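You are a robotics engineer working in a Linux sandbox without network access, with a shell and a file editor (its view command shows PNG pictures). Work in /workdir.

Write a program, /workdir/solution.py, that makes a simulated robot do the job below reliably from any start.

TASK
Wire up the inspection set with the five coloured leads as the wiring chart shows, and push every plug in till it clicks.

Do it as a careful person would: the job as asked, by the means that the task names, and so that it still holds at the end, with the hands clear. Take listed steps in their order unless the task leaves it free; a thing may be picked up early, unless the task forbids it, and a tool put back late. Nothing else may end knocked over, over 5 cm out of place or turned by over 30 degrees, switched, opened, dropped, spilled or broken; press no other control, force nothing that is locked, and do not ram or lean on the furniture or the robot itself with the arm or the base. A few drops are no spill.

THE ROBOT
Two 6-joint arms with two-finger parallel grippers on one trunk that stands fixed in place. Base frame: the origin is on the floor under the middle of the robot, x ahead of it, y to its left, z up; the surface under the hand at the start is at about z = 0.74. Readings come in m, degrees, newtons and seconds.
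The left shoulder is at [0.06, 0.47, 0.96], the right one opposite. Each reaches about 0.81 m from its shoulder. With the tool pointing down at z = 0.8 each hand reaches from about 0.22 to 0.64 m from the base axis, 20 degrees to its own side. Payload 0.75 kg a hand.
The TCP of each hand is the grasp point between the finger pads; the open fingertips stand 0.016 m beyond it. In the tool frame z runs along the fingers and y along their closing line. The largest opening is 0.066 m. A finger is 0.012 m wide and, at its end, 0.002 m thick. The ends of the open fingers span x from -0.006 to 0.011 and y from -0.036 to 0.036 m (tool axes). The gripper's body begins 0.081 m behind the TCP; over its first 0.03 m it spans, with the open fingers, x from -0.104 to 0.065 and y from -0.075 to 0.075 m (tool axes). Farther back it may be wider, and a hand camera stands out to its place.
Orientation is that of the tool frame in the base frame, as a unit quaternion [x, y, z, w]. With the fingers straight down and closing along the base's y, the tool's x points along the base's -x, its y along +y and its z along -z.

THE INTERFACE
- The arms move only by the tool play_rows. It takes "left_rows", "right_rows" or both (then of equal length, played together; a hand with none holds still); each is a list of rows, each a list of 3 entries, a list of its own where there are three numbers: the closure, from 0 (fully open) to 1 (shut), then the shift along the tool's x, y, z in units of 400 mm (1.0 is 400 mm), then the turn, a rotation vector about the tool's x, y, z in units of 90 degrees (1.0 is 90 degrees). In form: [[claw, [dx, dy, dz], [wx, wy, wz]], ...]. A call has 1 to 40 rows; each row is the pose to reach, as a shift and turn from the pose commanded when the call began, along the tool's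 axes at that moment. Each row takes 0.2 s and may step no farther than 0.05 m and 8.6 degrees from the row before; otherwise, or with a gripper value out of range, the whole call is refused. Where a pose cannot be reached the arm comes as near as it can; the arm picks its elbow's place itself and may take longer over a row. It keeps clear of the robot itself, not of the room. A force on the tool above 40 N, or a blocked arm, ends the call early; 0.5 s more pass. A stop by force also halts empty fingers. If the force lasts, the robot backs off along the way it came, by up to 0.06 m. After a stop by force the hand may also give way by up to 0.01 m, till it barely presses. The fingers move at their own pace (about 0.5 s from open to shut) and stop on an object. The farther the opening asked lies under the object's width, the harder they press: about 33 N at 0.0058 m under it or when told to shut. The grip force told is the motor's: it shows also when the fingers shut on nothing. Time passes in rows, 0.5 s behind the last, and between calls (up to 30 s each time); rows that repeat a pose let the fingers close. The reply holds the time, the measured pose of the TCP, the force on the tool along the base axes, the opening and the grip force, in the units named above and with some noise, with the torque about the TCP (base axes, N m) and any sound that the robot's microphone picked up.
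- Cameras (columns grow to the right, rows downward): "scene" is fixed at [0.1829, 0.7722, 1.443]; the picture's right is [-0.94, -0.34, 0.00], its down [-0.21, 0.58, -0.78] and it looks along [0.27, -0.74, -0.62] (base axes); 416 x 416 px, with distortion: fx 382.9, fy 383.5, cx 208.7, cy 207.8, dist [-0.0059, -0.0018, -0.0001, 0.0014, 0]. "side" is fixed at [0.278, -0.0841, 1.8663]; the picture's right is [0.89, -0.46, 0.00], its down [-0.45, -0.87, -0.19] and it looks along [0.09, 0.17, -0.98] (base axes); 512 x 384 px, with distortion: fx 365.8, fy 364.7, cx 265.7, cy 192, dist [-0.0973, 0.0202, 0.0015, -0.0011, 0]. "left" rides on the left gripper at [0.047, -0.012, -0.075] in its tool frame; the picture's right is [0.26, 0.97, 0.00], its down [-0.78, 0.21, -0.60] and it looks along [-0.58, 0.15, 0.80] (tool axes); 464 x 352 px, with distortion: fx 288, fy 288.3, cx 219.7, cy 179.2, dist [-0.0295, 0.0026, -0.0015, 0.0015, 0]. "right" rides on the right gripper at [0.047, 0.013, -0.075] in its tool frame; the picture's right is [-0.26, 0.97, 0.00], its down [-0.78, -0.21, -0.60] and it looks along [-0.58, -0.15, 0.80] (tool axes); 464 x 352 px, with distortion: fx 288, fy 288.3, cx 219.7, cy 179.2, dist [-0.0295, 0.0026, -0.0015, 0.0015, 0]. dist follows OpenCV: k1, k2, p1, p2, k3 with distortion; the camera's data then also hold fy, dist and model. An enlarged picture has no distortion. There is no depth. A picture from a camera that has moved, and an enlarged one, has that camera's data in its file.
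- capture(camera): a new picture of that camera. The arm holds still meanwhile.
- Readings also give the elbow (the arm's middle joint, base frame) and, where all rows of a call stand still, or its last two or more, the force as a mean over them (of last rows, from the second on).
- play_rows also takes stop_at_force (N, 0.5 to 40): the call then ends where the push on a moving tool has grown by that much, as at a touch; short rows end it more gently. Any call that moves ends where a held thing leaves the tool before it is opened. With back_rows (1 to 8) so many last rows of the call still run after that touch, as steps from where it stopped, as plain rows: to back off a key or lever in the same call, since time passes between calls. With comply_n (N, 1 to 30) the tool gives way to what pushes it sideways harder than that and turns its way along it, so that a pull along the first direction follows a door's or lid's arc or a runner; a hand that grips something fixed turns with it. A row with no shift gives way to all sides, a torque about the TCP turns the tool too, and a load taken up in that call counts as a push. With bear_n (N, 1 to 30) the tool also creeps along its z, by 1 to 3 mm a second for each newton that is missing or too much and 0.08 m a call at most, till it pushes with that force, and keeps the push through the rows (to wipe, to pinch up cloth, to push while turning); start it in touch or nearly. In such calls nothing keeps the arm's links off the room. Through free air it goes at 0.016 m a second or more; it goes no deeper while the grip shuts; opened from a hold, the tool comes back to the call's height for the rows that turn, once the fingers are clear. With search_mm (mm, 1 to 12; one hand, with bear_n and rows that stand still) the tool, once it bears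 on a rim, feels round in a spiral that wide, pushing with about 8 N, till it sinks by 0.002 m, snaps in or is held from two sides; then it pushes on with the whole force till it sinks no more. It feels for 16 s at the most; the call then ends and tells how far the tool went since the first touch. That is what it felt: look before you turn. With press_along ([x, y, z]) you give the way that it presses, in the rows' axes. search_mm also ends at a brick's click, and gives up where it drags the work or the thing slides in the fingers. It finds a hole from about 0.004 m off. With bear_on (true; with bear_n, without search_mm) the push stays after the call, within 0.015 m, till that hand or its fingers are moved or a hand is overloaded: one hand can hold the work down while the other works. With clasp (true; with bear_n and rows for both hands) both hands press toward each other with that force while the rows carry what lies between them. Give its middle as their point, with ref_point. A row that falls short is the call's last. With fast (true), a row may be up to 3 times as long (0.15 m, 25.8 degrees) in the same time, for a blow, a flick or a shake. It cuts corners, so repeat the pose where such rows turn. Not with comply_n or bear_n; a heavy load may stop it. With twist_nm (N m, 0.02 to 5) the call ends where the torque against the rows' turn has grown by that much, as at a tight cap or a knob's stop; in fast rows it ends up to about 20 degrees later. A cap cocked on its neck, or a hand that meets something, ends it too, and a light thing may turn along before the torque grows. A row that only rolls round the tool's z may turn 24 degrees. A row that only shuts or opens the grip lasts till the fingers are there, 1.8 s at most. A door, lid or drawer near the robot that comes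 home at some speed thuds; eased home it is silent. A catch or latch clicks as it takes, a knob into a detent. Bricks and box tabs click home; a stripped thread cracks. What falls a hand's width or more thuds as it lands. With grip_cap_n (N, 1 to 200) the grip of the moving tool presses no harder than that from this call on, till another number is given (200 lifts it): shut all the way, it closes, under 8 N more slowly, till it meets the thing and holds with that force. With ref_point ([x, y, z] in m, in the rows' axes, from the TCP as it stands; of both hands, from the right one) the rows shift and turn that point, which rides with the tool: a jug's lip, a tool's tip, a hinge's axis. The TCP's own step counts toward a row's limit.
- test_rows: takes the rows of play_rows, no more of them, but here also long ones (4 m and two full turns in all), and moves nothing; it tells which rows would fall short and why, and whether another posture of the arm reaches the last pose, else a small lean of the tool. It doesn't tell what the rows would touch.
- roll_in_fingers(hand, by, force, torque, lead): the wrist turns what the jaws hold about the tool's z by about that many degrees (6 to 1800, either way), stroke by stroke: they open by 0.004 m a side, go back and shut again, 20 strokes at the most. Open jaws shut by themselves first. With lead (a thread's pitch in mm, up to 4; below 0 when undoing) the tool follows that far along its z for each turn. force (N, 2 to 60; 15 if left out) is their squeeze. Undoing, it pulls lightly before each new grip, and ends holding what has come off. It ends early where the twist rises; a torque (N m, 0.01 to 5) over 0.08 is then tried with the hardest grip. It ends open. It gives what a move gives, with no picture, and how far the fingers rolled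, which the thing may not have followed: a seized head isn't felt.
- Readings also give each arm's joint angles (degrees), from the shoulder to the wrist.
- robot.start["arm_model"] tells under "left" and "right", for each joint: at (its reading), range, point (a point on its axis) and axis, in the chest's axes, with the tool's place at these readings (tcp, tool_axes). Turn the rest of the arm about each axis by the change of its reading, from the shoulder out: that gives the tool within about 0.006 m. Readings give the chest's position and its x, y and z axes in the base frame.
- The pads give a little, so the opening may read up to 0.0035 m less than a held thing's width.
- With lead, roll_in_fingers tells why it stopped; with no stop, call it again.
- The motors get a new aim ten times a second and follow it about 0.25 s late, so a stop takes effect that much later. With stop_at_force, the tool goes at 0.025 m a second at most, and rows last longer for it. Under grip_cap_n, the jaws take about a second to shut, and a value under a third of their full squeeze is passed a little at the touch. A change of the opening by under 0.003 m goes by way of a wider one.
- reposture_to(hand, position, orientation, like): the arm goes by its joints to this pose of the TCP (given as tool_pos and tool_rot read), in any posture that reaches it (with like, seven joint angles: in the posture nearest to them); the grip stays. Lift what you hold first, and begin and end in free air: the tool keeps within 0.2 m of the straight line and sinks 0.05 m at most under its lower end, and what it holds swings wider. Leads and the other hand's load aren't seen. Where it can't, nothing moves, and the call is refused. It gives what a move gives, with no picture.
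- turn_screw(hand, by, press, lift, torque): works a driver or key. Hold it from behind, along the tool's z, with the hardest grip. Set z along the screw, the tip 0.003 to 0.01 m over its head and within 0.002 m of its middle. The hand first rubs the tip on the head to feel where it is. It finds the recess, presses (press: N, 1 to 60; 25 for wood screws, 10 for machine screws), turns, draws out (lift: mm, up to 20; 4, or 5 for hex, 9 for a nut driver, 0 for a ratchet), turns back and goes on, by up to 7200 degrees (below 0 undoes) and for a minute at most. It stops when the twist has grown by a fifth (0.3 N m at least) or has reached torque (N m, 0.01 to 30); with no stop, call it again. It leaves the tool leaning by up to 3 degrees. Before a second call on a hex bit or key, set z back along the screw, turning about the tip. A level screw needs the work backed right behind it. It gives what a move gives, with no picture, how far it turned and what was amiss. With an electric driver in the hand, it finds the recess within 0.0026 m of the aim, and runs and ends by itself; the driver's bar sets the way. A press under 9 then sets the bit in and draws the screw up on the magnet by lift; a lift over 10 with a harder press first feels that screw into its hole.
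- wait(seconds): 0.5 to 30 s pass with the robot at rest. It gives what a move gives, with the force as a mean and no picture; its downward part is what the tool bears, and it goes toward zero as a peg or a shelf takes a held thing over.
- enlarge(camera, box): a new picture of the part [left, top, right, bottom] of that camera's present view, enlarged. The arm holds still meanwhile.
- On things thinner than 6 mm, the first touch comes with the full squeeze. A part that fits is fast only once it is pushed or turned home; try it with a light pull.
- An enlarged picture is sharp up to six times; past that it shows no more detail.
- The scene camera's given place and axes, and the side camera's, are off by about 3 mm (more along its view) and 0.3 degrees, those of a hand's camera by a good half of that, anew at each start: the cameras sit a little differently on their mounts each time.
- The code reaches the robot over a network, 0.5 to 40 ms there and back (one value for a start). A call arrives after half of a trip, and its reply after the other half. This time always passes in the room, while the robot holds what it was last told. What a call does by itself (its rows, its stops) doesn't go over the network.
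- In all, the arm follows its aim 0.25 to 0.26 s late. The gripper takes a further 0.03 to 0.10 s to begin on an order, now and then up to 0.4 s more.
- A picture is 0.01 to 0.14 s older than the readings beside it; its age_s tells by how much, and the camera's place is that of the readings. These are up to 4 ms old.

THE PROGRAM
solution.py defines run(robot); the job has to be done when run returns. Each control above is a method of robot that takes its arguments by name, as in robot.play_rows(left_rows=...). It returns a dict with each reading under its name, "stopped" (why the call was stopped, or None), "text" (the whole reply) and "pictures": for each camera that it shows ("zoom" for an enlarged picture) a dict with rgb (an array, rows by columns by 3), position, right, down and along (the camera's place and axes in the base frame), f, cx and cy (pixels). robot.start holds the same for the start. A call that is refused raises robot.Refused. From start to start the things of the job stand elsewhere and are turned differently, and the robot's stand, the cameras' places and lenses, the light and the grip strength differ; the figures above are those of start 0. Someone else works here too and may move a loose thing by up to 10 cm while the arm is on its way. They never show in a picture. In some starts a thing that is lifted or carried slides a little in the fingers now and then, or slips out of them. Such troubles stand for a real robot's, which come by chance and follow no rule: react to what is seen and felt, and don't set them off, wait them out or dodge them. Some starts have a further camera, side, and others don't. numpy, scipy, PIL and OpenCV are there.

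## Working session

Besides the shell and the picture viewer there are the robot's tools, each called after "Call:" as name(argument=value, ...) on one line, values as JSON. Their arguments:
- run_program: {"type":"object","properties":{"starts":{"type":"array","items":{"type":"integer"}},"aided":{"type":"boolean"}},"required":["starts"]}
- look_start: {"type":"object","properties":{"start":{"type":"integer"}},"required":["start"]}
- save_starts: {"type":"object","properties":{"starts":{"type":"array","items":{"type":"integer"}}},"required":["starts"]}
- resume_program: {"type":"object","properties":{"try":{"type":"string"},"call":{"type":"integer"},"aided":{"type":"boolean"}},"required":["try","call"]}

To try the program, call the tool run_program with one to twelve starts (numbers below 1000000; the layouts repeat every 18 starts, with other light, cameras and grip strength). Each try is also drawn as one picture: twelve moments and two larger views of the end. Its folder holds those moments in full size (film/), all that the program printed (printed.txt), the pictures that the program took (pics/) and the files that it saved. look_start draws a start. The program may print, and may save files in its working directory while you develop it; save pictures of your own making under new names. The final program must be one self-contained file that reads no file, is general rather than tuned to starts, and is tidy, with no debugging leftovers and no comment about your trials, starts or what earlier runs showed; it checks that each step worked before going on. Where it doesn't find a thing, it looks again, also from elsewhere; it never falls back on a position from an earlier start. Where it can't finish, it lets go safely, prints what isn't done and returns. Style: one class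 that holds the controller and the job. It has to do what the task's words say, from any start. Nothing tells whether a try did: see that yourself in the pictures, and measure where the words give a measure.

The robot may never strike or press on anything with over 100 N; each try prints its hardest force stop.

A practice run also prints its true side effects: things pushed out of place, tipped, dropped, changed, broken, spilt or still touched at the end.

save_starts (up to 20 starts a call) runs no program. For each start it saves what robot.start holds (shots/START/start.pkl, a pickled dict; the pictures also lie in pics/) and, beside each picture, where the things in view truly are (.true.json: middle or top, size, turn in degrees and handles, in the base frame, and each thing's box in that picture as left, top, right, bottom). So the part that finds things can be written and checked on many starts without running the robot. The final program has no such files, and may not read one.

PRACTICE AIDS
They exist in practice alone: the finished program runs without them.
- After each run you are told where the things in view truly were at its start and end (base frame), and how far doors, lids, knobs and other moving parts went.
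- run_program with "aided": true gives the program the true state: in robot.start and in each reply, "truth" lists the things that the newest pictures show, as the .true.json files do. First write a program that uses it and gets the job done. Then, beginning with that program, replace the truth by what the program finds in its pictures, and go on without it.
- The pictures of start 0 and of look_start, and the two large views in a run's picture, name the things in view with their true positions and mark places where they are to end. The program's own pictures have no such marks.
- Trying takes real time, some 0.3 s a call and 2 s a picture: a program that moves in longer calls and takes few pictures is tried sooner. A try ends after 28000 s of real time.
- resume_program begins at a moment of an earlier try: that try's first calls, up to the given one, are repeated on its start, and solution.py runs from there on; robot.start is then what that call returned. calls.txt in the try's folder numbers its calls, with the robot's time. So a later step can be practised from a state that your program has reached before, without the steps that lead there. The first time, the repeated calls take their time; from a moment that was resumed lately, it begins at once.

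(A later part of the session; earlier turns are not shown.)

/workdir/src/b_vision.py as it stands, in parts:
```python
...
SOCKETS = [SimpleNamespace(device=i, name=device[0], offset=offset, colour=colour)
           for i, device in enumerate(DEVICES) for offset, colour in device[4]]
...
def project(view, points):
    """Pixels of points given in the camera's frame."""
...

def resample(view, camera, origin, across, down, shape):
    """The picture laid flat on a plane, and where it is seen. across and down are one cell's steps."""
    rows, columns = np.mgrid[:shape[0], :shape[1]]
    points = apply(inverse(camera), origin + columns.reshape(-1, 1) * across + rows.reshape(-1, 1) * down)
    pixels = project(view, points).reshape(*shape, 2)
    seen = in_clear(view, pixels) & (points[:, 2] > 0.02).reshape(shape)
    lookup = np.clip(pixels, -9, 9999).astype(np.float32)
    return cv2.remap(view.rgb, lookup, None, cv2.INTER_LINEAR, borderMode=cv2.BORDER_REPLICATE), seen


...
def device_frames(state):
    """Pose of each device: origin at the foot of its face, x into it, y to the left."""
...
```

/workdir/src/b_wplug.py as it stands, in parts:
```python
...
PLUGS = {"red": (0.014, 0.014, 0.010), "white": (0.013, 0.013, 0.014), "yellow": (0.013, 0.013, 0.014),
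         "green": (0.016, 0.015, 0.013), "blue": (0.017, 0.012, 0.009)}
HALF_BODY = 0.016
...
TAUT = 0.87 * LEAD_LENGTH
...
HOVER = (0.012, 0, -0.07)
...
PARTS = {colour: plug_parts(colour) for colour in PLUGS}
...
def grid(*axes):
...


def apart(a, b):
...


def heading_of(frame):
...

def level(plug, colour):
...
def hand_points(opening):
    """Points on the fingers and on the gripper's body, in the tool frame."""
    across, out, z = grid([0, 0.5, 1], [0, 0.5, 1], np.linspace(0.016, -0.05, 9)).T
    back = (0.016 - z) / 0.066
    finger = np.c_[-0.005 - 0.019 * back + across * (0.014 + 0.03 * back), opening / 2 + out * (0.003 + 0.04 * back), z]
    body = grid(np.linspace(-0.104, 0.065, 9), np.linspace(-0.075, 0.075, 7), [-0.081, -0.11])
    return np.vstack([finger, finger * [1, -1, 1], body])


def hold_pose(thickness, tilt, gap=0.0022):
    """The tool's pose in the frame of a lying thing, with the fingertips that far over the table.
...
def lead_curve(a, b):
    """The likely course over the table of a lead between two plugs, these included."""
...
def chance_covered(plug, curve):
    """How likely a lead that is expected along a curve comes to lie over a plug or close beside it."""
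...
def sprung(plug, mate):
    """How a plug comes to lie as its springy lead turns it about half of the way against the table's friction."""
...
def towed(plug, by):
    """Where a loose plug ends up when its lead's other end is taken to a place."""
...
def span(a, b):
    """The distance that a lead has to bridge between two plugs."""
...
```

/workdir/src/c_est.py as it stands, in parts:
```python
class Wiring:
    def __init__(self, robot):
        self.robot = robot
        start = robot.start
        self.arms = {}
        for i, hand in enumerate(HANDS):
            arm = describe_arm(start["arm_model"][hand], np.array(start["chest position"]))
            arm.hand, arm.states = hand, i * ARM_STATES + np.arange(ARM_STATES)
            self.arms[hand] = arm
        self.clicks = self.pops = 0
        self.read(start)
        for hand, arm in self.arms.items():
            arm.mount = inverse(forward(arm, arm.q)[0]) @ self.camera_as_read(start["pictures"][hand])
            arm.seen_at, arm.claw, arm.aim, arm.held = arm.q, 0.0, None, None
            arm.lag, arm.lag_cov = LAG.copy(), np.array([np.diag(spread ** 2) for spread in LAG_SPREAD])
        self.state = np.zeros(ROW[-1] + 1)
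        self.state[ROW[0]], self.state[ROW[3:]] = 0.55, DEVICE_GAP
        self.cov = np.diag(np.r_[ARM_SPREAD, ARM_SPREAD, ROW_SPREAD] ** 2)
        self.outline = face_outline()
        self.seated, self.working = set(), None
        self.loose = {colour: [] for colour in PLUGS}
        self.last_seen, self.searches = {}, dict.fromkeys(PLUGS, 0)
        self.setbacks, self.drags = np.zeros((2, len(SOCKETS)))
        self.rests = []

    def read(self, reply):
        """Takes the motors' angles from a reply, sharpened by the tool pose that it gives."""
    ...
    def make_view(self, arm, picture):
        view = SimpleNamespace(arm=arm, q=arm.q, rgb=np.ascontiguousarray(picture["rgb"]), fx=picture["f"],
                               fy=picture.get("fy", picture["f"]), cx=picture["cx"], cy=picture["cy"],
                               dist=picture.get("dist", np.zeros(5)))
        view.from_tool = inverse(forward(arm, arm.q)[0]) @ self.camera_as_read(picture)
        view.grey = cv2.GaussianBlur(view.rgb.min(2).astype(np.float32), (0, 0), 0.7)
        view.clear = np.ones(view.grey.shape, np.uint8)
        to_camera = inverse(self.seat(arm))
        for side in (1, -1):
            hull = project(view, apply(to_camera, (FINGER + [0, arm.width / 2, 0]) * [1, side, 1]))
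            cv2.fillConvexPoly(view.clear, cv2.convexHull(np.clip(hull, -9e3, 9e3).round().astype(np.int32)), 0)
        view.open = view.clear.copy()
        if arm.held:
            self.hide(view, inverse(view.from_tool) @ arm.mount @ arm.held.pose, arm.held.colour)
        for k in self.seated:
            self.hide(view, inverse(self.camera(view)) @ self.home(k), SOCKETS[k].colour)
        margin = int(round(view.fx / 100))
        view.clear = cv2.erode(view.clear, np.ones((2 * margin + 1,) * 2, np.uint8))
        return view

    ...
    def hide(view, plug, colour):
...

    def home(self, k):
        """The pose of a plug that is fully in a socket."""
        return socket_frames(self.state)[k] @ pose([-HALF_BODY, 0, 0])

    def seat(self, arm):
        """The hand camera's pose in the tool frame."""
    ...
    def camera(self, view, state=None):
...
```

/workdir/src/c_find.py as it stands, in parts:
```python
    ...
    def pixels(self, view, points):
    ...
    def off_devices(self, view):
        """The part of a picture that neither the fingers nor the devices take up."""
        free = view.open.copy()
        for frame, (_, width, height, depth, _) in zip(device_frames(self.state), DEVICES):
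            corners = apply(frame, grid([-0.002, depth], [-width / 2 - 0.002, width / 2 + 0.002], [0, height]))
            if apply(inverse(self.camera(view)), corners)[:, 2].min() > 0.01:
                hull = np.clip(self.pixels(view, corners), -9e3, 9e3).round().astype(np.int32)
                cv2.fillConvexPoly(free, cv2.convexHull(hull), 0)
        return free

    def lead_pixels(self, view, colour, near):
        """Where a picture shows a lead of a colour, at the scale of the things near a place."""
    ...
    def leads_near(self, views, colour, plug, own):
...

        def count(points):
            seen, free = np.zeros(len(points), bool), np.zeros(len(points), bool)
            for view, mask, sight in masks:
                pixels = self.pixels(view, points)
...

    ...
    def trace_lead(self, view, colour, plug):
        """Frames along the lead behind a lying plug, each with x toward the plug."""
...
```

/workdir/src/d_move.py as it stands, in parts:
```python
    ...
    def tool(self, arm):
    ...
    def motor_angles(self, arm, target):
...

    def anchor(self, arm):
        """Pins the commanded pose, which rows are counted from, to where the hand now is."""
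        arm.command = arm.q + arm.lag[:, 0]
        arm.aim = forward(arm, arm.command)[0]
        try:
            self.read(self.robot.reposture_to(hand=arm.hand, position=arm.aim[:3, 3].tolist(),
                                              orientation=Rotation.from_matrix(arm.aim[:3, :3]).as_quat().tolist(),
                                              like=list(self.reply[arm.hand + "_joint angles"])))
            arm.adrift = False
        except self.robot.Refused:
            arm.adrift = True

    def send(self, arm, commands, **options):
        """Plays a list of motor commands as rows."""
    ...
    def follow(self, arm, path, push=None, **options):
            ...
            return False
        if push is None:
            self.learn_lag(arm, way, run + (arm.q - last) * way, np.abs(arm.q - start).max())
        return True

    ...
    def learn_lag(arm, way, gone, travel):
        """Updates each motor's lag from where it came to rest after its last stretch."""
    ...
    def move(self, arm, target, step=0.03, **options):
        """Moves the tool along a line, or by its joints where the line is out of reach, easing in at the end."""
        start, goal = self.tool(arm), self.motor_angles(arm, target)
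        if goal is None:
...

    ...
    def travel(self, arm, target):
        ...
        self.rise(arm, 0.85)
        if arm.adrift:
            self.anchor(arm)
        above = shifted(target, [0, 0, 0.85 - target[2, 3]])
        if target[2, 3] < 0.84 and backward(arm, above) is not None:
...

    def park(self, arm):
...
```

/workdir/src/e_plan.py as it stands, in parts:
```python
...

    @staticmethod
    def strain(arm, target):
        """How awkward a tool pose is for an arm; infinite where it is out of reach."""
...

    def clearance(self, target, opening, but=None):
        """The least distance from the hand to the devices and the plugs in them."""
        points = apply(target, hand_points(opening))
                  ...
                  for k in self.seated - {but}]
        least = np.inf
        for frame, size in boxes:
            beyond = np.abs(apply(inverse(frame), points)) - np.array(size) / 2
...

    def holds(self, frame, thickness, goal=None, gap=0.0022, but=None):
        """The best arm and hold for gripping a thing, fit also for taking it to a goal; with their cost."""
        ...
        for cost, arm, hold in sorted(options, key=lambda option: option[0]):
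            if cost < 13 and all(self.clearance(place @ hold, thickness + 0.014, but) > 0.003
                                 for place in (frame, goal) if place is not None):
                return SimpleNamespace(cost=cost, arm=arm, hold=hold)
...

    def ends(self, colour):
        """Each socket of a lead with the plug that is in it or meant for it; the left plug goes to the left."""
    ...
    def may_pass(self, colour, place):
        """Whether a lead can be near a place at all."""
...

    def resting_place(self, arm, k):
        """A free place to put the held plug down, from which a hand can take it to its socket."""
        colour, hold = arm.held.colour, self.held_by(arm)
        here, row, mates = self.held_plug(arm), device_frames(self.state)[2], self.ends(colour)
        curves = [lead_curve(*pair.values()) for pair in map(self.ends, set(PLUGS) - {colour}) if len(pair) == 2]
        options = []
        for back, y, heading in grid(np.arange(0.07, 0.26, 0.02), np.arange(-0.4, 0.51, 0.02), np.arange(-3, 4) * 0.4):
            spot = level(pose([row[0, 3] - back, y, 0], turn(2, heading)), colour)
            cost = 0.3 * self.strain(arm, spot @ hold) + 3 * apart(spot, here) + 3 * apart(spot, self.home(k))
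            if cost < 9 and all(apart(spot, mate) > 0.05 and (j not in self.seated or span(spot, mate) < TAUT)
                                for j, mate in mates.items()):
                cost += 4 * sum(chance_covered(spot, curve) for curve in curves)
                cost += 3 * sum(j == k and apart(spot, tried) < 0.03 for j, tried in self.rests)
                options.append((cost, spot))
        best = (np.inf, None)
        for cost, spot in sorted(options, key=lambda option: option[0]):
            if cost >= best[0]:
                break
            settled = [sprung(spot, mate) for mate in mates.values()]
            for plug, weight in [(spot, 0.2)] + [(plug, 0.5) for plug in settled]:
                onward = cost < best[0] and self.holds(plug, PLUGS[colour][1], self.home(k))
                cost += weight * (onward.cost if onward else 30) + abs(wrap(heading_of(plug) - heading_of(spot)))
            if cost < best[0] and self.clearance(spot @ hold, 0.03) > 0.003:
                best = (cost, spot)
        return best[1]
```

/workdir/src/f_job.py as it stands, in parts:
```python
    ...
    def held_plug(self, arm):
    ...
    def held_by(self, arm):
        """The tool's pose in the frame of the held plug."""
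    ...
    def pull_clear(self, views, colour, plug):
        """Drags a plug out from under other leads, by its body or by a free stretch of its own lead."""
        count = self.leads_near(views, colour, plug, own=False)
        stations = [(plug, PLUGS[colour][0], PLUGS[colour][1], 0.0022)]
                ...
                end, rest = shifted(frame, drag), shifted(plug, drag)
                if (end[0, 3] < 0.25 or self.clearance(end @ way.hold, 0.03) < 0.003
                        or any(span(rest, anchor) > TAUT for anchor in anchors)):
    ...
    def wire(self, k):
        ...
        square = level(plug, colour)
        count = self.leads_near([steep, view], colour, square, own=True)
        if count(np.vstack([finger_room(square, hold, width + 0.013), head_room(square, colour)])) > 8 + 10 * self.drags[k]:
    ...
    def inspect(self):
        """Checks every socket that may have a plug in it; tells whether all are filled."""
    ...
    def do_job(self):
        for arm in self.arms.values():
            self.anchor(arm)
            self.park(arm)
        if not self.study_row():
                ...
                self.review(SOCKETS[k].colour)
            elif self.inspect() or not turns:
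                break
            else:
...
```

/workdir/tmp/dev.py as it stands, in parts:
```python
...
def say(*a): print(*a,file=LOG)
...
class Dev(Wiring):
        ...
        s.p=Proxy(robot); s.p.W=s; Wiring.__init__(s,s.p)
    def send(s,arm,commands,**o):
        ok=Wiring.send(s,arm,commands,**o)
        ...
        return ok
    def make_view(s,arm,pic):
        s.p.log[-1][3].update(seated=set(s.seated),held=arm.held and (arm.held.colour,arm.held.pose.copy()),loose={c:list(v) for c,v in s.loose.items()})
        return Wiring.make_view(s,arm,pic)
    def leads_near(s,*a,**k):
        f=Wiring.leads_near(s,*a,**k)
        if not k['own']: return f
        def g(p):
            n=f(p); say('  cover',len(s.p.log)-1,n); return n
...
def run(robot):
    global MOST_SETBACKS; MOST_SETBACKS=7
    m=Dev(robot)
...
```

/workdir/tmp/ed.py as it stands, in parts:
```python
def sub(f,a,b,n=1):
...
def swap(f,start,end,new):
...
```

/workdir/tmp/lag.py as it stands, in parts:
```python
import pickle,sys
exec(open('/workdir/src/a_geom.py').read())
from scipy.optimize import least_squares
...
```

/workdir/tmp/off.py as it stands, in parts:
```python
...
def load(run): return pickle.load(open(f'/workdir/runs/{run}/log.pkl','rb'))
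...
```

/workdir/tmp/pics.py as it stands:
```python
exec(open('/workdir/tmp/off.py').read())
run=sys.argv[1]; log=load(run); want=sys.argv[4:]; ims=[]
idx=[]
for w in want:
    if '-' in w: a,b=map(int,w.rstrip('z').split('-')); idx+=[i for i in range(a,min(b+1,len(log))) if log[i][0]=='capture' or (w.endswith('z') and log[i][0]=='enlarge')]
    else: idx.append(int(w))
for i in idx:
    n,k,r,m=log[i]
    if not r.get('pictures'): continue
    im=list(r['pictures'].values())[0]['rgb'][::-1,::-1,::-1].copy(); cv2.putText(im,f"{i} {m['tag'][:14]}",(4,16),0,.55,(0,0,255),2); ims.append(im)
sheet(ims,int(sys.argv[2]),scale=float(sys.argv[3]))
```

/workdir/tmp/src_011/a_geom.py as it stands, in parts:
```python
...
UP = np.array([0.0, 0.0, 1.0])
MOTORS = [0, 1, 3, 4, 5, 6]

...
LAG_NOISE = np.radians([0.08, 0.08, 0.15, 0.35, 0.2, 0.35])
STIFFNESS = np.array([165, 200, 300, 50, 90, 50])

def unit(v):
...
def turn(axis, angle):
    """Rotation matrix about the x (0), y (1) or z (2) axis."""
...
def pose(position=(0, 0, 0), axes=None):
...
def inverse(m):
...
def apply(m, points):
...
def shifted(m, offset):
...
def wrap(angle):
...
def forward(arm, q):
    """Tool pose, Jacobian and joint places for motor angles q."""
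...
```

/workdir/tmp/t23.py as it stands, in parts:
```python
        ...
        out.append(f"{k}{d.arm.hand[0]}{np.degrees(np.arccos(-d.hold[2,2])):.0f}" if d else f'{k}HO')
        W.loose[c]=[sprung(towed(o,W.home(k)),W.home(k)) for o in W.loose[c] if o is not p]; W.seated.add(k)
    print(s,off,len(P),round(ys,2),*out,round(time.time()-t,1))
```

```bash
cd /workdir; grep -h '!far' runs/013_start{4,8,14}/dev.txt | cut -c1-120 | awk 'NR<3||NR>7'; sed -n '/^wire 49/,/push_home 7/p' runs/013_start14/dev.txt | cut -c1-120 | tail -22
```

```text
!far 476 l wire err [ 0.7  3.  14.8] F [2.2, -1.4, 0.0] q [ 22. -18. 121.  -9.  71.  20.]
!far 542 l check_socket err [ 6.5  2.7 19.5] F [3.7, -2.5, 0.6] q [ 22. -19. 121.  -9.  70.  21.]
!far 322 r wire err [ -2.4  -3.3 -14.7] F [1.0, 2.1, -3.5] q [ 62.  52.  63. -17.  45.  35.]
!far 61 r wire err [ -2.   -2.9 -16.8] F [0.4, 2.0, -3.2] q [ 57.  59.  50. -24.  43.  45.]
!far 404 l pull_clear err [ 23.9 -11.   -3.4] F [0.9, -5.7, -3.8] q [ 75.  43.  89. -40.  33.  72.]
!far 407 l let_go err [14.6 -8.2  9.2] F [2.1, -4.7, -3.3] q [ 74.  37.  86. -34.  39.  62.]
!far 408 l  err [  7.4 -12.   13.2] F [-0.6, -0.6, -2.9] q [ 73.  35.  81. -31.  42.  58.]
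!far 409 l  err [14.2 -3.7 -6.5] F [-3.3, 7.9, -2.0] q [70. 42. 50. -9. 88. 69.]
!far 438 l wire err [16.1  3.4  4.4] F [-1.7, 7.7, -0.6] q [ 75.  39.  60. -23.  67.  52.]
!far 493 l wire err [-11.2   1.4 -15. ] F [1.5, -0.9, -2.0] q [ 25. -19. 128. -12.  63.  29.]
!far 528 l wire err [16.6 -0.8  6.2] F [-4.7, 9.7, -2.4] q [ 62.  50.  33.  -0. 101.  63.]
!far 534 l wire err [-1.4 21.6 -6.2] F [1.6, -4.2, -0.2] q [ 76.  31.  92. -36.  50.  84.]
!far 587 l  err [16.7  0.1 -2.9] F [-4.3, 9.3, -2.1] q [ 68.  49.  36. -10.  94.  68.]
!far 589 l wire err [-18.9   1.1 -19.1] F [3.6, -1.9, -0.5] q [ 26. -20. 130. -12.  62.  28.]
!far 627 l check_socket err [-10.  -11.4   8.8] F [-4.6, 0.4, 1.0] q [ -2.  14. 115.  -7.  28.  -2.]
!far 661 l check_socket err [-12.1   1.5 -16.2] F [1.1, -1.4, -1.3] q [ 25. -19. 128. -12.  63.  27.]
 check_socket 655-659 6 -> True 
     mv 660 l check_socket err [ 0.2  0.8 -4.7] F [3.3, -5.4, -1.4] q [ 53.  41.  68. -35.  53.  64.]
!far 661 l check_socket err [-12.1   1.5 -16.2] F [1.1, -1.4, -1.3] q [ 25. -19. 128. -12.  63.  27.]
     mv 662 r check_socket err [-1.1 -4.3 -9.6] F [-2.2, -2.7, 1.3] q [ 52.  49.  60. -28.  55.  66.]
     mv 663 r check_socket err [-1.6  0.4 -2.8] F [-1.4, -0.7, 0.8] q [ 52.  50.  60. -28.  54.  67.]
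 gap_at 664-665 r 7 -> [-0.0010 (525,-36,0)] 
 check_socket 660-665 7 -> True 
     mv 666 r check_socket err [-0.7 -0.8 -8.6] F [4.6, 5.1, -1.8] q [ 52.  48.  61. -28.  55.  66.]
     mv 667 r check_socket err [1.1 1.9 0.9] F [3.7, 3.9, -1.3] q [ 43.  36.  80. -23.  46.  58.]
     mv 668 r check_socket err [ 1.9 -1.1  2.1] F [0.0, -0.3, 1.7] q [ 43.  37.  81. -24.  45.  59.]
 gap_at 669-670 r 8 -> [-0.0014 (526,-131,0)] 
 check_socket 666-670 8 -> True 
     mv 671 r check_socket err [0.5 0.5 0.7] F [4.4, 3.5, -1.4] q [ 44.  35.  83. -24.  45.  60.]
     mv 672 r check_socket err [1.  0.4 4.1] F [4.1, 3.2, -0.7] q [ 31.  24. 102. -22.  33.  49.]
     mv 673 r check_socket err [ 0.1 -1.  -0.5] F [0.5, -0.3, 1.7] q [ 31.  26. 102. -24.  32.  50.]
 gap_at 674-675 r 9 -> [0.0004 (525,-250,-2)] 
 check_socket 671-675 9 -> True 
 inspect 625-675 -> True 
     mv 676 l  err [ -3.5   0.6 -13.3] F [-3.2, 1.8, -2.1] q [ 24. -17. 126. -11.  65.  26.]
     mv 677 r  err [-1.6  0.2 -0.7] F [3.0, 0.9, -1.8] q [ 32.  20. 103. -21.  37.  47.]
     mv 678 r  err [0.2 0.  5. ] F [2.9, 1.4, 0.0] q [ 20. -18. 123.  -1.  67.  22.]
seated [0, 1, 2, 3, 4, 5, 6, 7, 8, 9]
```

```bash
cd /workdir; python3 tmp/pics.py 013_start4 4 0.75 228-231 253-257 278-283 305-310 333-342 460-475
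```

```text
(no output)
```

View /workdir/tmp/a.png

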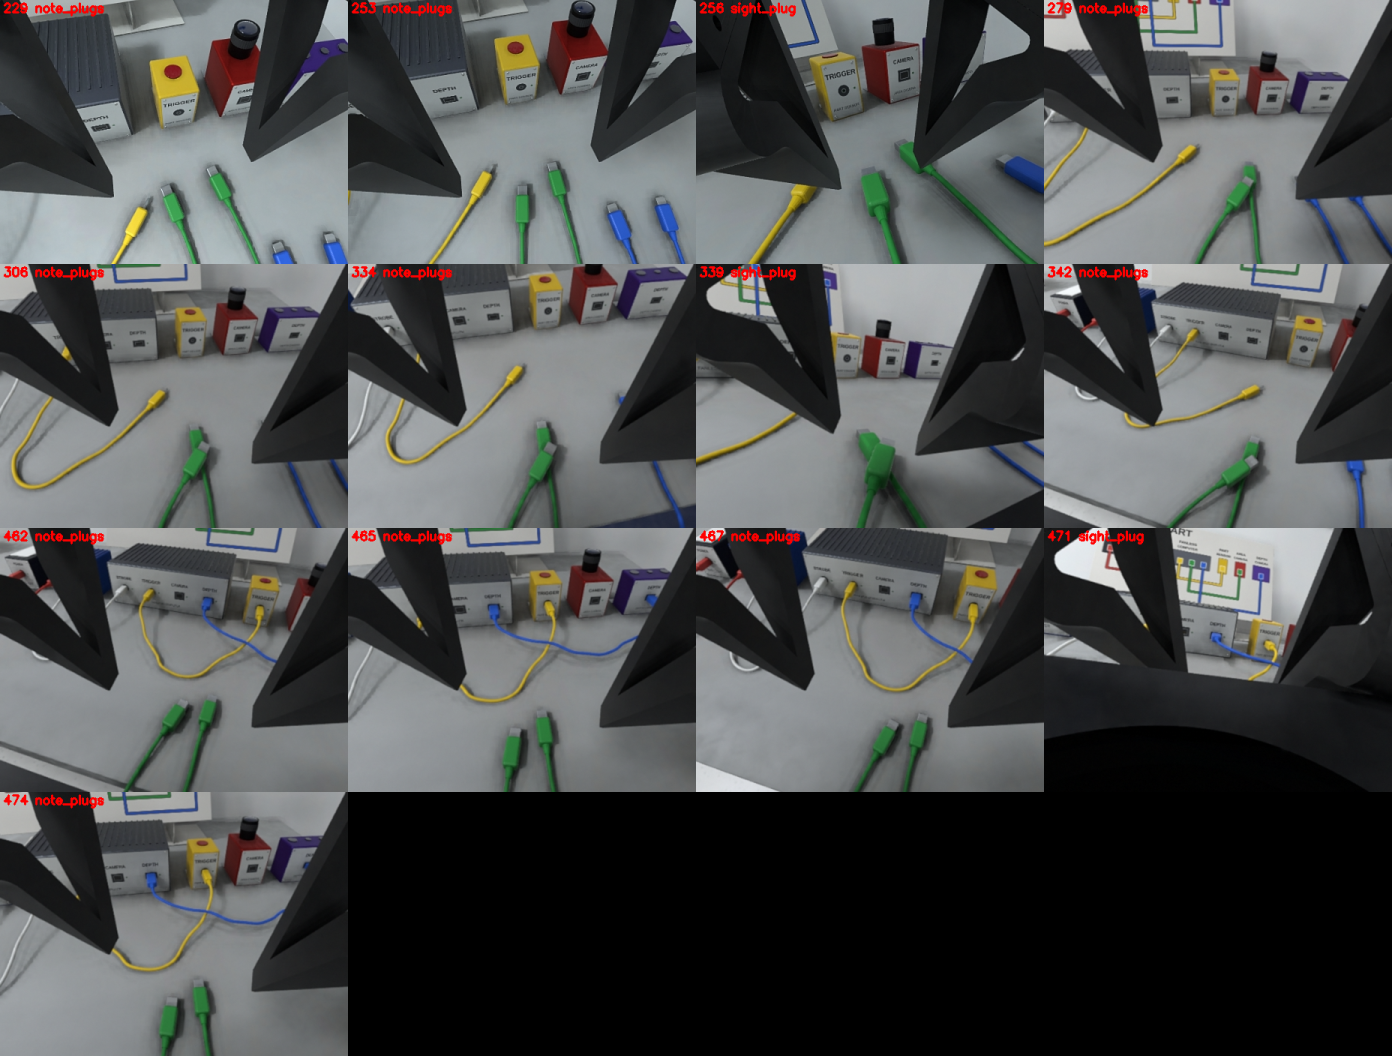

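```bash
cd /workdir; awk '$1=="mv"||$1=="!far"{ if (($2>=56&&$2<=80)||($2>=398&&$2<=411)) print}' runs/013_start14/dev.txt | cut -c4-120
```

```text
  mv 57 r wire err [-1.8 -0.6 -0.2] F [-3.4, -5.5, 1.6] q [ 58.  58.  58. -29.  37.  51.]
  mv 59 r close_on err [-1.   0.7 -0. ] F [-4.2, -7.1, 2.2] q [ 57.  63.  50. -28.  37.  49.]
r 61 r wire err [ -2.   -2.9 -16.8] F [0.4, 2.0, -3.2] q [ 57.  59.  50. -24.  43.  45.]
  mv 64 r carry err [ 0.1 -2.4 -0. ] F [3.1, 4.5, -2.8] q [ 54.  48.  66. -38.  49.  76.]
  mv 67 r line_up err [1.  2.9 2.3] F [-3.1, -4.4, 2.1] q [ 53.  53.  64. -39.  46.  78.]
  mv 70 r line_up err [-0.9  0.6 -0.1] F [-2.2, -3.1, 0.8] q [ 53.  53.  64. -39.  46.  78.]
  mv 73 r line_up err [-1.2 -0.9 -0.9] F [-4.0, -4.5, 1.5] q [ 53.  54.  63. -39.  46.  77.]
  mv 74 r line_up err [-0.3 -0.7 -0.8] F [-4.5, -5.0, 1.1] q [ 52.  54.  63. -39.  46.  77.]
  mv 75 r line_up err [ 0.5  0.5 -0.5] F [-2.6, -3.3, 1.9] q [ 53.  54.  62. -39.  47.  77.]
  mv 76 r push_home err [-1.   2.2  1. ] F [-5.6, -5.7, 1.9] q [ 52.  54.  61. -38.  46.  76.]
  mv 77 r push_home err [-3.9  2.5  0. ] F [-8.0, -5.5, 1.2] q [ 52.  55.  61. -38.  47.  76.]
  mv 78 r push_home err [-3.7  3.  -0.2] F [-15.5, -7.9, 3.9] q [ 52.  55.  61. -38.  47.  75.]
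  mv 79 r push_home err [-4.   3.2 -0.3] F [-21.1, -6.2, 4.9] q [ 52.  55.  61. -38.  47.  76.]
  mv 80 r wire err [ 1.6 -0.4 -1.4] F [4.5, 7.1, -3.2] q [ 53.  53.  64. -39.  46.  78.]
  mv 398 l pull_clear err [ 0.3 -0.1 -0.2] F [-0.4, -0.3, 1.7] q [ 77.  34.  93. -37.  38.  69.]
  mv 400 l pull_clear err [ 0.   0.7 -1.2] F [-1.8, 4.8, 2.5] q [ 74.  42.  87. -37.  35.  68.]
  mv 401 l close_on err [-0.3 -1.   1.4] F [-2.0, 4.7, 2.9] q [ 74.  45.  85. -38.  34.  67.]
  mv 402 l close_on err [ 0.7 -1.4  1.1] F [-1.8, 2.0, 3.7] q [ 73.  45.  85. -38.  34.  68.]
r 404 l pull_clear err [ 23.9 -11.   -3.4] F [0.9, -5.7, -3.8] q [ 75.  43.  89. -40.  33.  72.]
r 407 l let_go err [14.6 -8.2  9.2] F [2.1, -4.7, -3.3] q [ 74.  37.  86. -34.  39.  62.]
r 408 l  err [  7.4 -12.   13.2] F [-0.6, -0.6, -2.9] q [ 73.  35.  81. -31.  42.  58.]
r 409 l  err [14.2 -3.7 -6.5] F [-3.3, 7.9, -2.0] q [70. 42. 50. -9. 88. 69.]
```

```bash
cd /workdir; python3 - <<'E'
import pickle,re,collections
for run,idx in (('013_start14',(61,404,407)),('013_start4',(469,470,472)),('013_start8',(322,))):
    L=pickle.load(open(f'runs/{run}/log.pkl','rb'))
    for i in idx: print(run,i,L[i][0],L[i][2]['stopped'],'|',L[i][2]['text'][:420].split('time:')[0], L[i][2]['left_tool_pos'], [k for k in L[i][2] if not k.startswith(('left','right'))])
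    c=collections.Counter(re.sub(r'[\d.]+','#',e[2]['text'].split('\n')[0])[:160] for e in L if e[0]=='play_rows'); print(c.most_common(8))
E
```

```text
013_start14 61 play_rows None |  [0.3322, 0.3878, 0.9845] ['stopped', 'text', 'time', 'chest position', 'chest axes', 'truth', 'pictures']
013_start14 404 play_rows None |  [0.2685, -0.0334, 0.7631] ['stopped', 'text', 'time', 'chest position', 'chest axes', 'truth', 'pictures']
013_start14 407 play_rows None |  [0.2841, -0.0443, 0.8306] ['stopped', 'text', 'time', 'chest position', 'chest axes', 'truth', 'pictures']
[('time: #', 427)]
013_start4 469 play_rows None |  [0.2265, -0.0371, 0.8623] ['stopped', 'text', 'time', 'chest position', 'chest axes', 'truth', 'pictures']
013_start4 470 play_rows None |  [0.2244, -0.0371, 0.8257] ['stopped', 'text', 'time', 'chest position', 'chest axes', 'truth', 'pictures']
013_start4 472 play_rows None |  [0.2233, -0.034, 0.8532] ['stopped', 'text', 'time', 'chest position', 'chest axes', 'truth', 'pictures']
[('time: #', 456)]
013_start8 322 play_rows None |  [0.3153, 0.3781, 0.9864] ['stopped', 'text', 'time', 'chest position', 'chest axes', 'truth', 'pictures']
[('time: #', 351)]
```

View /workdir/runs/013_start14/film.png

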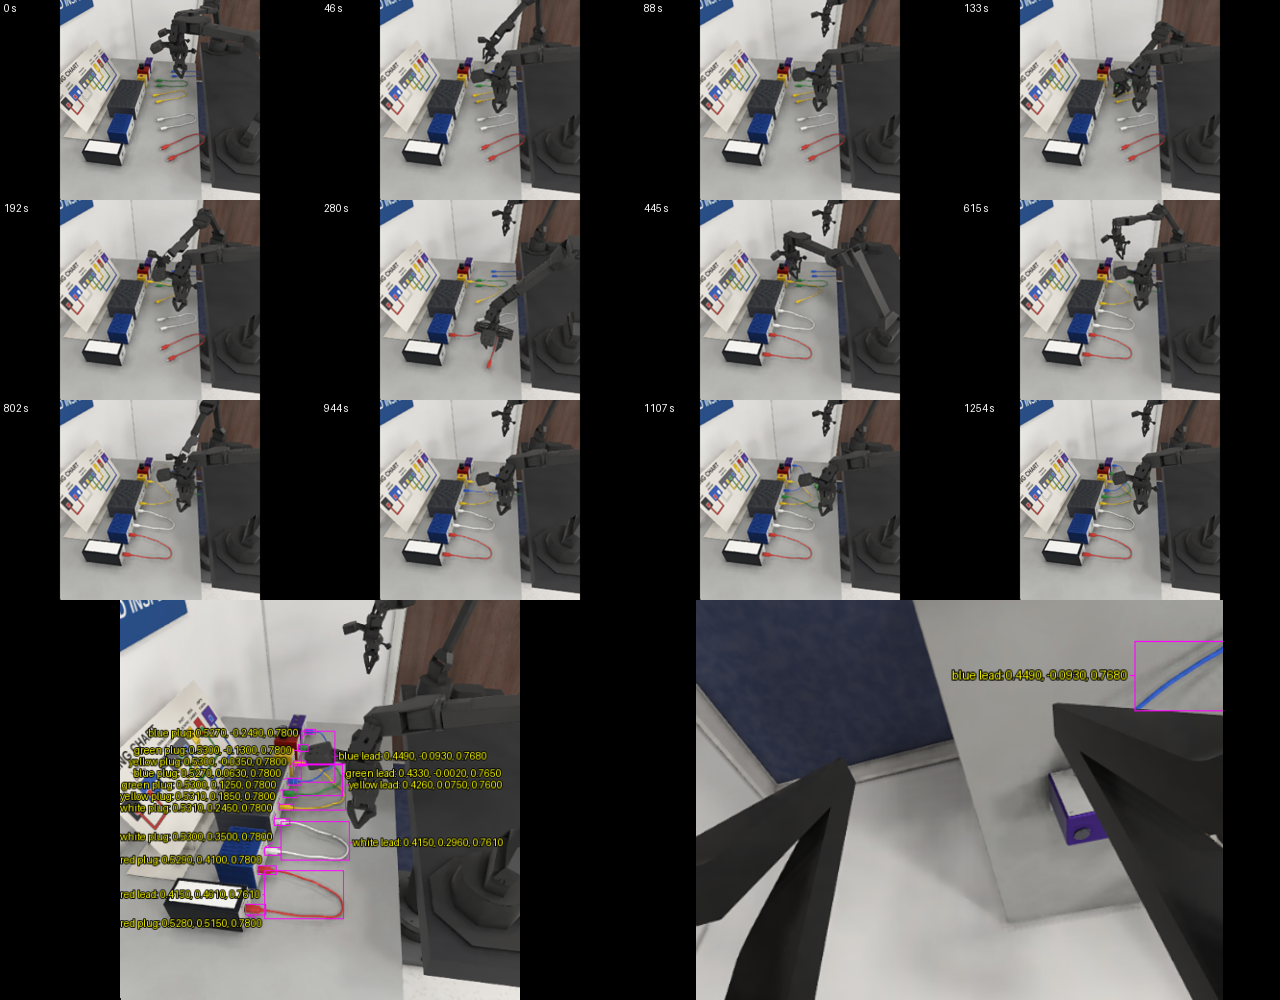

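```bash
cd /workdir; python3 - <<'E'
import pickle,cv2,numpy as np
L=pickle.load(open('runs/013_start14/log.pkl','rb')); print(L[404][2]['text'][-420:])
L=pickle.load(open('runs/012_start0/log.pkl','rb')); P=L[0][2]['pictures']; ims=[]
for n in('scene','side'):
    p=P[n]; im=cv2.resize(p['rgb'][...,::-1],None,fx=1.8,fy=1.8,interpolation=cv2.INTER_CUBIC); im=np.clip(255*(im/255.)**.6,0,255).astype(np.uint8)
    R=np.array([p['right'],p['down'],p['along']])
    def pr(X):
        c=(np.array(X)-p['position'])@R.T
        return tuple((cv2.projectPoints(c[None],np.zeros(3),np.zeros(3),np.array([[p['f'],0,p['cx']],[0,p['fy'],p['cy']],[0,0,1]]),np.array(p['dist'],float))[0].ravel()*1.8+.4).round().astype(int))
    for x,z,col in((0.2,.74,(0,0,255)),(0.2,.89,(0,255,0)),(0.25,.74,(255,0,0))):
        for y in np.arange(-.6,.61,.04): cv2.circle(im,pr([x,y,z]),2,col,-1)
    ims.append(im[:690])
cv2.imwrite('tmp/a.png',np.hstack([ims[0][:,250:],ims[1]]))
E
```

```text
right_tool_rot: [0.012, 0.997, 0.014, 0.074]
right_force: [1.3, -0.3, -1.2]
right_ft_torque: [-0.01, 0.03, 0.03]
right_width: 0.0657
right_gripper_force: 0.1
right_joint angles: [20.1, -18.7, 0.0, 123.2, -1.6, 67.1, 21.9]
right_elbow: [0.021, -0.4834, 1.2623]
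left joints allow a turn about the tool's z of: [10.0, 0.0]
chest position: [0.0, -0.0001, 0.96]
chest axes: [[1.0, 0.0, 0.0], [0.0, 1.0, 0.0], [0.0, 0.0, 1.0]]
```

View /workdir/tmp/a.png

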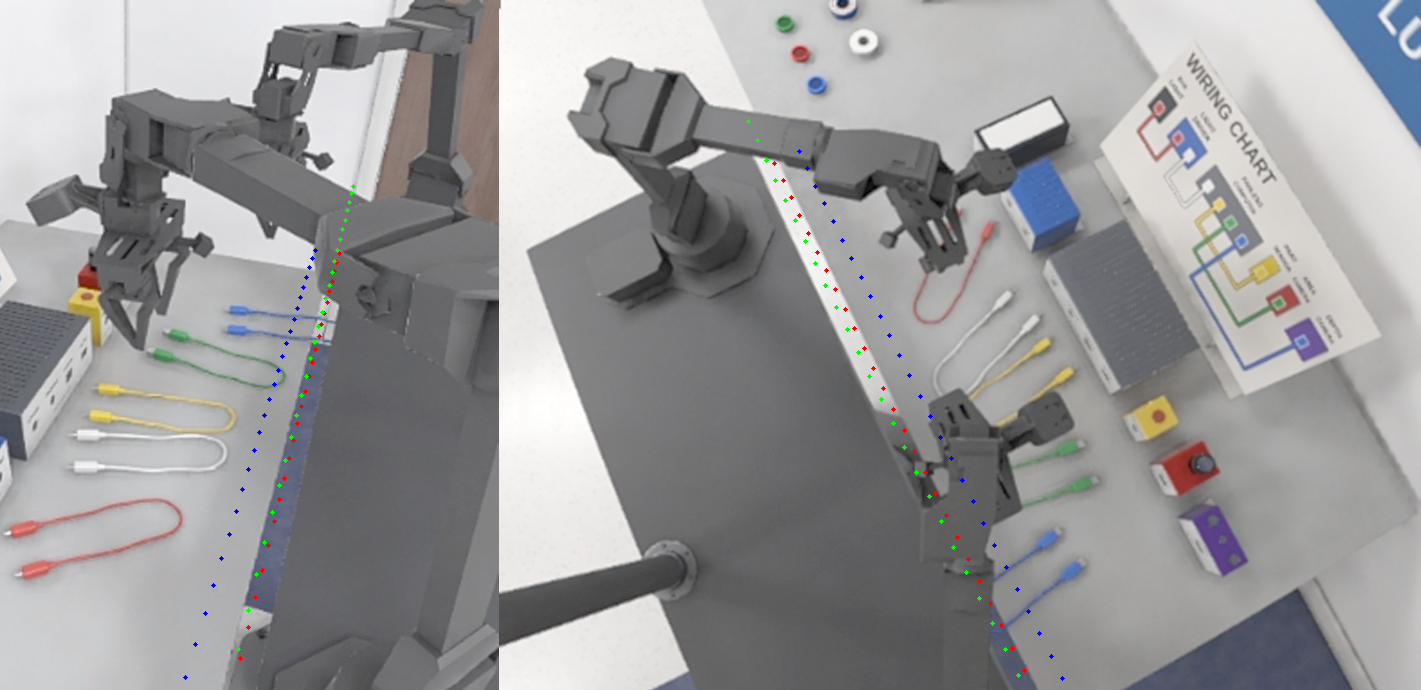

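```bash
cd /workdir/tmp; python3 - <<'E'
from ed import *
sub('a_geom.py','MOTORS =','''TRUNK = (0.36, 1.2, 0.88)
MOTORS =''')
sub('a_geom.py','''STIFFNESS =''','''LIMIT_MARGIN = np.radians([5, 2.5, 5, 5, 5, 5])
STIFFNESS =''')
sub('b_wplug.py','''    """Points on the fingers and on the gripper's body, in the tool frame."""''','''    """Points on the fingers, on the gripper's body and on the wrist, in the tool frame."""''')
sub('b_wplug.py','''    return np.vstack([finger, finger * [1, -1, 1], body])''','''    wrist = grid([-0.035, 0.035], [-0.035, 0.035], np.arange(-0.23, -0.11, 0.02))
    return np.vstack([finger, finger * [1, -1, 1], body, wrist])''')
swap('e_plan.py','    @staticmethod\n    def strain','    def clearance','''    def strain(self, arm, target):
        """How awkward a tool pose is for an arm; infinite where it is out of reach."""
        q = self.motor_angles(arm, target)
        if q is None or (np.minimum(q - arm.limits[:, 0], arm.limits[:, 1] - q) < LIMIT_MARGIN).any():
            return np.inf
        shoulder, elbow, forearm, wrist = np.degrees([q[1], q[2], abs(q[3]), q[4]])
        if elbow < 33 or wrist < 12 or forearm > 125:
            return np.inf
        excess = np.array([(shoulder - 62) / 4, (65 - elbow) / 15, (forearm - 80) / 25, (32 - wrist) / 10])
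        return np.square(np.maximum(excess, 0)).sum()

''')
sub('e_plan.py','''to the devices and the plugs in them."""''','''to the devices, the plugs in them and the robot's trunk."""''')
sub('e_plan.py','''        least = np.inf
''','''        boxes.append((pose([*self.reply["chest position"][:2], TRUNK[2] / 2]), TRUNK))
        least = np.inf
''')
sub('e_plan.py','''            if cost < 13 and all(self.clearance(place @ hold, thickness + 0.014, but) > 0.003
                                 for place in (frame, goal) if place is not None):''','''            places = [frame @ hold, frame @ hold @ pose(HOVER)] + ([] if goal is None else [goal @ hold])
            if cost < 13 and all(self.clearance(place, thickness + 0.014, but) > 0.003 for place in places):''')
swap('e_plan.py','    def resting_place',None,'''    def resting_place(self, arm, k):
        """A free place to put the held plug down, from which a hand can take it to its socket."""
        colour, hold = arm.held.colour, self.held_by(arm)
        here, row = self.held_plug(arm), device_frames(self.state)[2]
        j, mate = next(iter(self.ends(colour).items()), (None, None))
        curves = [lead_curve(*pair.values()) for pair in map(self.ends, set(PLUGS) - {colour}) if len(pair) == 2]
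        options = []
        for back, y, heading in grid(np.arange(0.07, 0.24, 0.02), np.arange(-0.4, 0.51, 0.02), np.arange(-3, 4) * 0.4):
            spot = level(pose([row[0, 3] - back, y, 0], turn(2, heading)), colour)
            cost = 2 * apart(spot, here) + 3 * apart(spot, self.home(k))
            if cost > 1.8 or j in self.seated and span(spot, mate) > TAUT:
                continue
            cost += 0.3 * self.strain(arm, spot @ hold)
            if cost < 5:
                cost += 3 * sum(chance_covered(spot, curve) for curve in curves)
                cost += 3 * sum(i == k and apart(spot, tried) < 0.03 for i, tried in self.rests)
                options.append((cost, spot))
        best = (np.inf, None)
        for cost, spot in sorted(options, key=lambda option: option[0]):
            if cost >= best[0]:
                break
            settled = [spot]
            if mate is not None:
                other = mate if j in self.seated else towed(mate, spot)
                settled += [sprung(spot, other), sprung(sprung(spot, other), other)]
                cost += 8 * chance_covered(shifted(spot, 0.01 * unit(other[:3, 3] - spot[:3, 3])),
                                           lead_curve(other, spot)[:22])
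                cost += 0.7 * abs(wrap(heading_of(settled[1]) - heading_of(spot)))
            for plug, weight in zip(settled, (0.15, 0.3, 0.15)):
                onward = cost < best[0] and self.holds(plug, PLUGS[colour][1], self.home(k))
                cost += weight * (onward.cost if onward else 25)
            if cost < best[0] and self.clearance(spot @ hold, 0.03) > 0.003:
                best = (cost, spot)
        return best[1]
''')
swap('d_move.py','    def anchor','    def send','''    def anchor(self, arm):
        """Pins the commanded pose, which rows are counted from, to where the hand now is."""
        command = arm.q + arm.lag[:, 0]
        aim = forward(arm, command)[0]
        try:
            self.read(self.robot.reposture_to(hand=arm.hand, position=aim[:3, 3].tolist(),
                                              orientation=Rotation.from_matrix(aim[:3, :3]).as_quat().tolist(),
                                              like=list(self.reply[arm.hand + "_joint angles"])))
        except self.robot.Refused:
            return
        arm.aim, arm.command, arm.adrift = aim, command, False

''')
sub('c_est.py','''            arm.seen_at, arm.claw, arm.aim, arm.held = arm.q, 0.0, None, None
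''','''            arm.seen_at, arm.claw, arm.held = arm.q, 0.0, None
            arm.command, arm.aim, arm.adrift = arm.q, forward(arm, arm.q)[0], True
''')
sub('d_move.py','''        if push is None:
            self.learn_lag(''','''        if push is None and np.linalg.norm(forward(arm, arm.q)[0][:3, 3] - forward(arm, last)[0][:3, 3]) > 0.014:
            arm.adrift = True
        elif push is None:
            self.learn_lag(''')
sub('d_move.py','''        start, goal = self.tool(arm), self.motor''','''        if arm.adrift:
            self.anchor(arm)
        start, goal = self.tool(arm), self.motor''')
sub('d_move.py','''        if arm.adrift:
            self.anchor(arm)
        above =''','''        above =''')
sub('f_job.py','''            self.anchor(arm)
            self.park(arm)''','''            self.park(arm)''')
swap('c_find.py','    def leads_near','        def count','''    def leads_near(self, views, colour, plug):
        """A count of the points that all pictures show on some lead, other than a given plug and its own stretch."""
        stretch = [apply(plug, [-HALF_BODY, 0, 0])] + [frame[:3, 3] for frame in self.trace_lead(views[0], colour, plug)]
        body = apply(plug, np.vstack([part * [1, 1.5, 1.5] for part in PARTS[colour]] + [PARTS[colour][0] + [0.016, 0, 0]]))
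        cube = grid(*[[-0.0045, 0.0045]] * 3)
        own = [body] + [np.vstack([a + cube, b + cube]) for a, b in zip(stretch, stretch[1:])]
        masks = []
        for view in views:
            mask = self.lead_pixels(view, colour, plug[:3, 3]).astype(np.uint8)
            for corners in own:
                blank(mask, view, apply(inverse(self.camera(view)), corners))
            for other in set(PLUGS) - {colour}:
                if other != "white" or self.may_pass(other, plug):
                    mask |= self.lead_pixels(view, other, plug[:3, 3])
            masks.append((view, cv2.dilate(mask, np.ones((3, 3), np.uint8)), self.off_devices(view)))

''')
sub('c_find.py','''            if apply(inverse(self.camera(view)), corners)[:, 2].min() > 0.01:
                hull = np.clip(self.pixels(view, corners), -9e3, 9e3).round().astype(np.int32)
                cv2.fillConvexPoly(free, cv2.convexHull(hull), 0)
''','''            blank(free, view, apply(inverse(self.camera(view)), corners))
''')
sub('b_vision.py','''def resample(''','''def blank(mask, view, corners):
    """Zeroes the part of a mask that a convex body takes up, given its corners in the camera's frame."""
    if corners[:, 2].min() > 0.005:
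        hull = np.clip(project(view, corners), -9e3, 9e3).round().astype(np.int32)
        cv2.fillConvexPoly(mask, cv2.convexHull(hull), 0)


def resample(''')
swap('c_est.py','    @staticmethod\n    def hide','    def home','')
sub('c_est.py','''            self.hide(view, inverse(view.from_tool) @ arm.mount @ arm.held.pose, arm.held.colour)
''','''            plug = inverse(view.from_tool) @ arm.mount @ arm.held.pose
            blank(view.clear, view, apply(plug, np.vstack(PARTS[arm.held.colour])))
''')
sub('c_est.py','''            self.hide(view, inverse(self.camera(view)) @ self.home(k), SOCKETS[k].colour)
''','''            plug = inverse(self.camera(view)) @ self.home(k)
            blank(view.clear, view, apply(plug, np.vstack(PARTS[SOCKETS[k].colour])))
''')
sub('f_job.py','self.leads_near(views, colour, plug, own=False)','self.leads_near(views, colour, plug)')
sub('f_job.py','self.leads_near([steep, view], colour, square, own=True)','self.leads_near([steep, view], colour, square)')
sub('f_job.py','end[0, 3] < 0.25 or','rest[0, 3] < 0.31 or')
sub('f_job.py','''            elif self.inspect() or not turns:
''','''            elif self.inspect() or not turns or not (self.pops or any(map(self.missing, PLUGS))):
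''')
s=open('dev.py').read()
s=s.replace("        if not k['own']: return f\n","        if s.p.tag!='wire': return f\n").replace('MOST_SETBACKS=7','MOST_SETBACKS=9')
s=s.replace("    def make_view","    def anchor(s,arm):\n        Wiring.anchor(s,arm)\n        if arm.adrift: say('!refused anchor')\n    def make_view")
open('dev.py','w').write(s)
E
sh build.sh; cat > t25.py <<'E'
from off import *
for run in ['012_start0','012_start1','012_start3','012_start5','013_start4','013_start7','013_start8']:
    log=load(run); W=Wiring(SimpleNamespace(start=log[0][2])); W.state=log[-1][3]['state']; W2=log[60][3]['state']
    a=W.arms['right']; out=[]
    for st in (W2,log[-1][3]['state']):
        W.state=st; T=W.home(5)@hold_pose(.015,np.radians(50)); q=W.motor_angles(a,T); out+=[None if q is None else np.degrees(q[1:3]).round(1),round(W.strain(a,T),1)]
    print(run,*out)
E
python3 t25.py;  python3 t23.py 0,0,.1,0,0,0,-.1,0,0,0,0,-.1,0,0,.1,0,0,-.1 | cut -d' ' -f1,5-
```

```text
012_start0 [67.8 41.9] inf [67.6 41.7] inf
012_start1 [66.8 42.9] 3.6 [67. 42.] 3.9
012_start3 [68.5 39.1] inf [68.6 38.9] inf
012_start5 [67.  42.6] 3.8 [67.3 42.2] 4.1
013_start4 [66.2 44.5] 3.0 [65.8 45.1] 2.7
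013_start7 [66.8 43.4] 3.5 [66.9 42.9] 3.7
013_start8 [69.6 39.3] inf [69.7 38.6] inf
0 0l15 1l20 2l25 3l25 4l25 5HO 8r25 7r35 6r25 9r20 9.6
1 0l10 1l10 2l25 3l25 4l25 5HO 8r25 9r10 7r30 6r30 6.2
2 4l25 5l30 7HO 6HO 8r25 9r25 3l30 2l20 1l15 0l15 5.9
3 4l30 5HO 7r25 8r25 3l15 6r35 9r40 2l20 1l20 0l15 9.6
4 0l15 1l15 2l20 3l20 4l25 5HO 8r25 7r25 6r25 9r20 10.1
5 4l30 5HO 8r25 7r30 6r35 9r20 3l25 2l25 1l10 0l10 9.5
6 0l20 1l25 2l25 3l35 4r40 5r20 7r25 8r25 6r10 9r25 9.7
7 3l25 0l10 1l10 2l20 4l30 5l40 8r25 7r30 6HO 9r20 8.4
8 9r15 5l35 6r35 8r25 7HO 4l25 3l25 1l10 0l15 2l25 8.1
9 4l30 5HO 7r25 8r25 3l25 2l25 0l10 1l10 6r35 9r40 9.6
10 0l15 9r20 5l35 6r35 8r25 7HO 1l20 4l25 3l20 2l20 6.8
11 3l35 2l25 4r40 5r20 6r10 8r20 9r15 7r25 1l25 0l20 5.4
12 1l20 0l15 2l25 3l25 4l25 5HO 9r40 7r25 6r25 8r25 5.4
13 0l10 1l10 9r20 3l25 2l25 4l25 5HO 6r35 8r25 7r15 5.1
14 7r40 3l25 2l20 1l15 0l15 4l25 5HO 6HO 8r25 9r25 4.9
15 5HO 6r35 8r25 9r25 7r30 0l10 1l10 2l20 3l20 4l25 5.2
16 9r20 5l35 8r25 6HO 7HO 4l25 0l15 1l10 3l25 2l25 5.2
17 1l25 0l20 2l25 8r25 4r40 7r25 3l35 5HO 9r10 6r10 5.3
```

```bash
cd /workdir/tmp; python3 - <<'E'
s=open('t23.py').read()
s=s.replace("""        W.loose[c]=[sprung""","""        if not d:
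            w=W.holds(p,PLUGS[c][1]); f=lambda T:f"({T[0,3]*1000:.0f},{T[1,3]*1000:.0f},{np.degrees(heading_of(T)):.0f})"
            if w:
                a=w.arm; a.q=W.motor_angles(a,p@w.hold); a.held=SimpleNamespace(colour=c,pose=inverse(w.hold@W.seat(a)))
                keep=W.loose[c]; W.loose[c]=[o for o in keep if o is not p]; t1=time.time(); r=W.resting_place(a,k)
                o=r is not None and W.holds(r,PLUGS[c][1],W.home(k))
                print('   ',s,k,a.hand[0],f(p),'->',r is not None and f(r),o and o.arm.hand[0],'mate',[f(m) for m in W.ends(c).values()],round(time.time()-t1,1)); W.loose[c]=keep; a.held=None
            else: print('   ',s,k,'no hold',f(p))
        W.loose[c]=[sprung""").replace("    print(s,off","    0 and print(s,off")
open('t26.py','w').write(s)
E
python3 t26.py 0,0,.1,0,0,0,-.1,0,0,0,0,-.1,0,0,.1,0,0,-.1
```

```text
    0 5 r (437,-114,-7) -> (415,-80,-46) l mate ['(429,-178,-7)'] 15.8
    1 5 r (375,-67,25) -> (415,-60,-46) l mate ['(403,-125,25)'] 34.5
    2 7 l (456,54,-25) -> (315,160,69) r mate ['(529,185,0)'] 15.7
    2 6 r (467,-137,-11) -> (335,-60,-46) l mate ['(455,-200,-11)'] 20.0
    3 5 r (416,-113,25) -> (315,120,69) l mate ['(444,-171,25)'] 29.5
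    4 5 r (435,-102,9) -> (435,20,0) l mate ['(445,-165,10)'] 30.1
    5 5 r (485,-88,-3) -> (455,-80,-46) l mate ['(482,-152,-3)'] 11.5
    7 6 r (326,-243,38) -> (435,-320,-69) r mate ['(365,-294,38)'] 19.1
    8 7 l (457,46,-14) -> (335,20,23) r mate ['(474,108,-12)'] 6.2
    9 5 r (476,-132,-12) -> (435,-100,-69) l mate ['(463,-195,-12)'] 9.2
    10 7 l (488,84,-7) -> (355,40,46) r mate ['(495,148,-7)'] 7.4
    12 5 r (459,-115,-9) -> (415,-100,-46) l mate ['(449,-178,-9)'] 14.2
    13 5 r (397,-84,-2) -> (395,-60,-23) l mate ['(395,-148,-3)'] 11.5
    14 5 r (466,-41,7) -> (315,120,69) l mate ['(474,-105,7)'] 9.3
    14 6 r (370,-176,10) -> (315,120,69) l mate ['(380,-239,10)'] 28.6
    15 5 r (463,-98,-5) -> (415,-40,-23) l mate ['(457,-162,-5)'] 11.2
    16 6 no hold (484,-210,23)
    16 7 l (473,83,-18) -> (315,-100,-69) r mate ['(493,144,-18)'] 6.8
    17 5 no hold (510,-282,-5)
```

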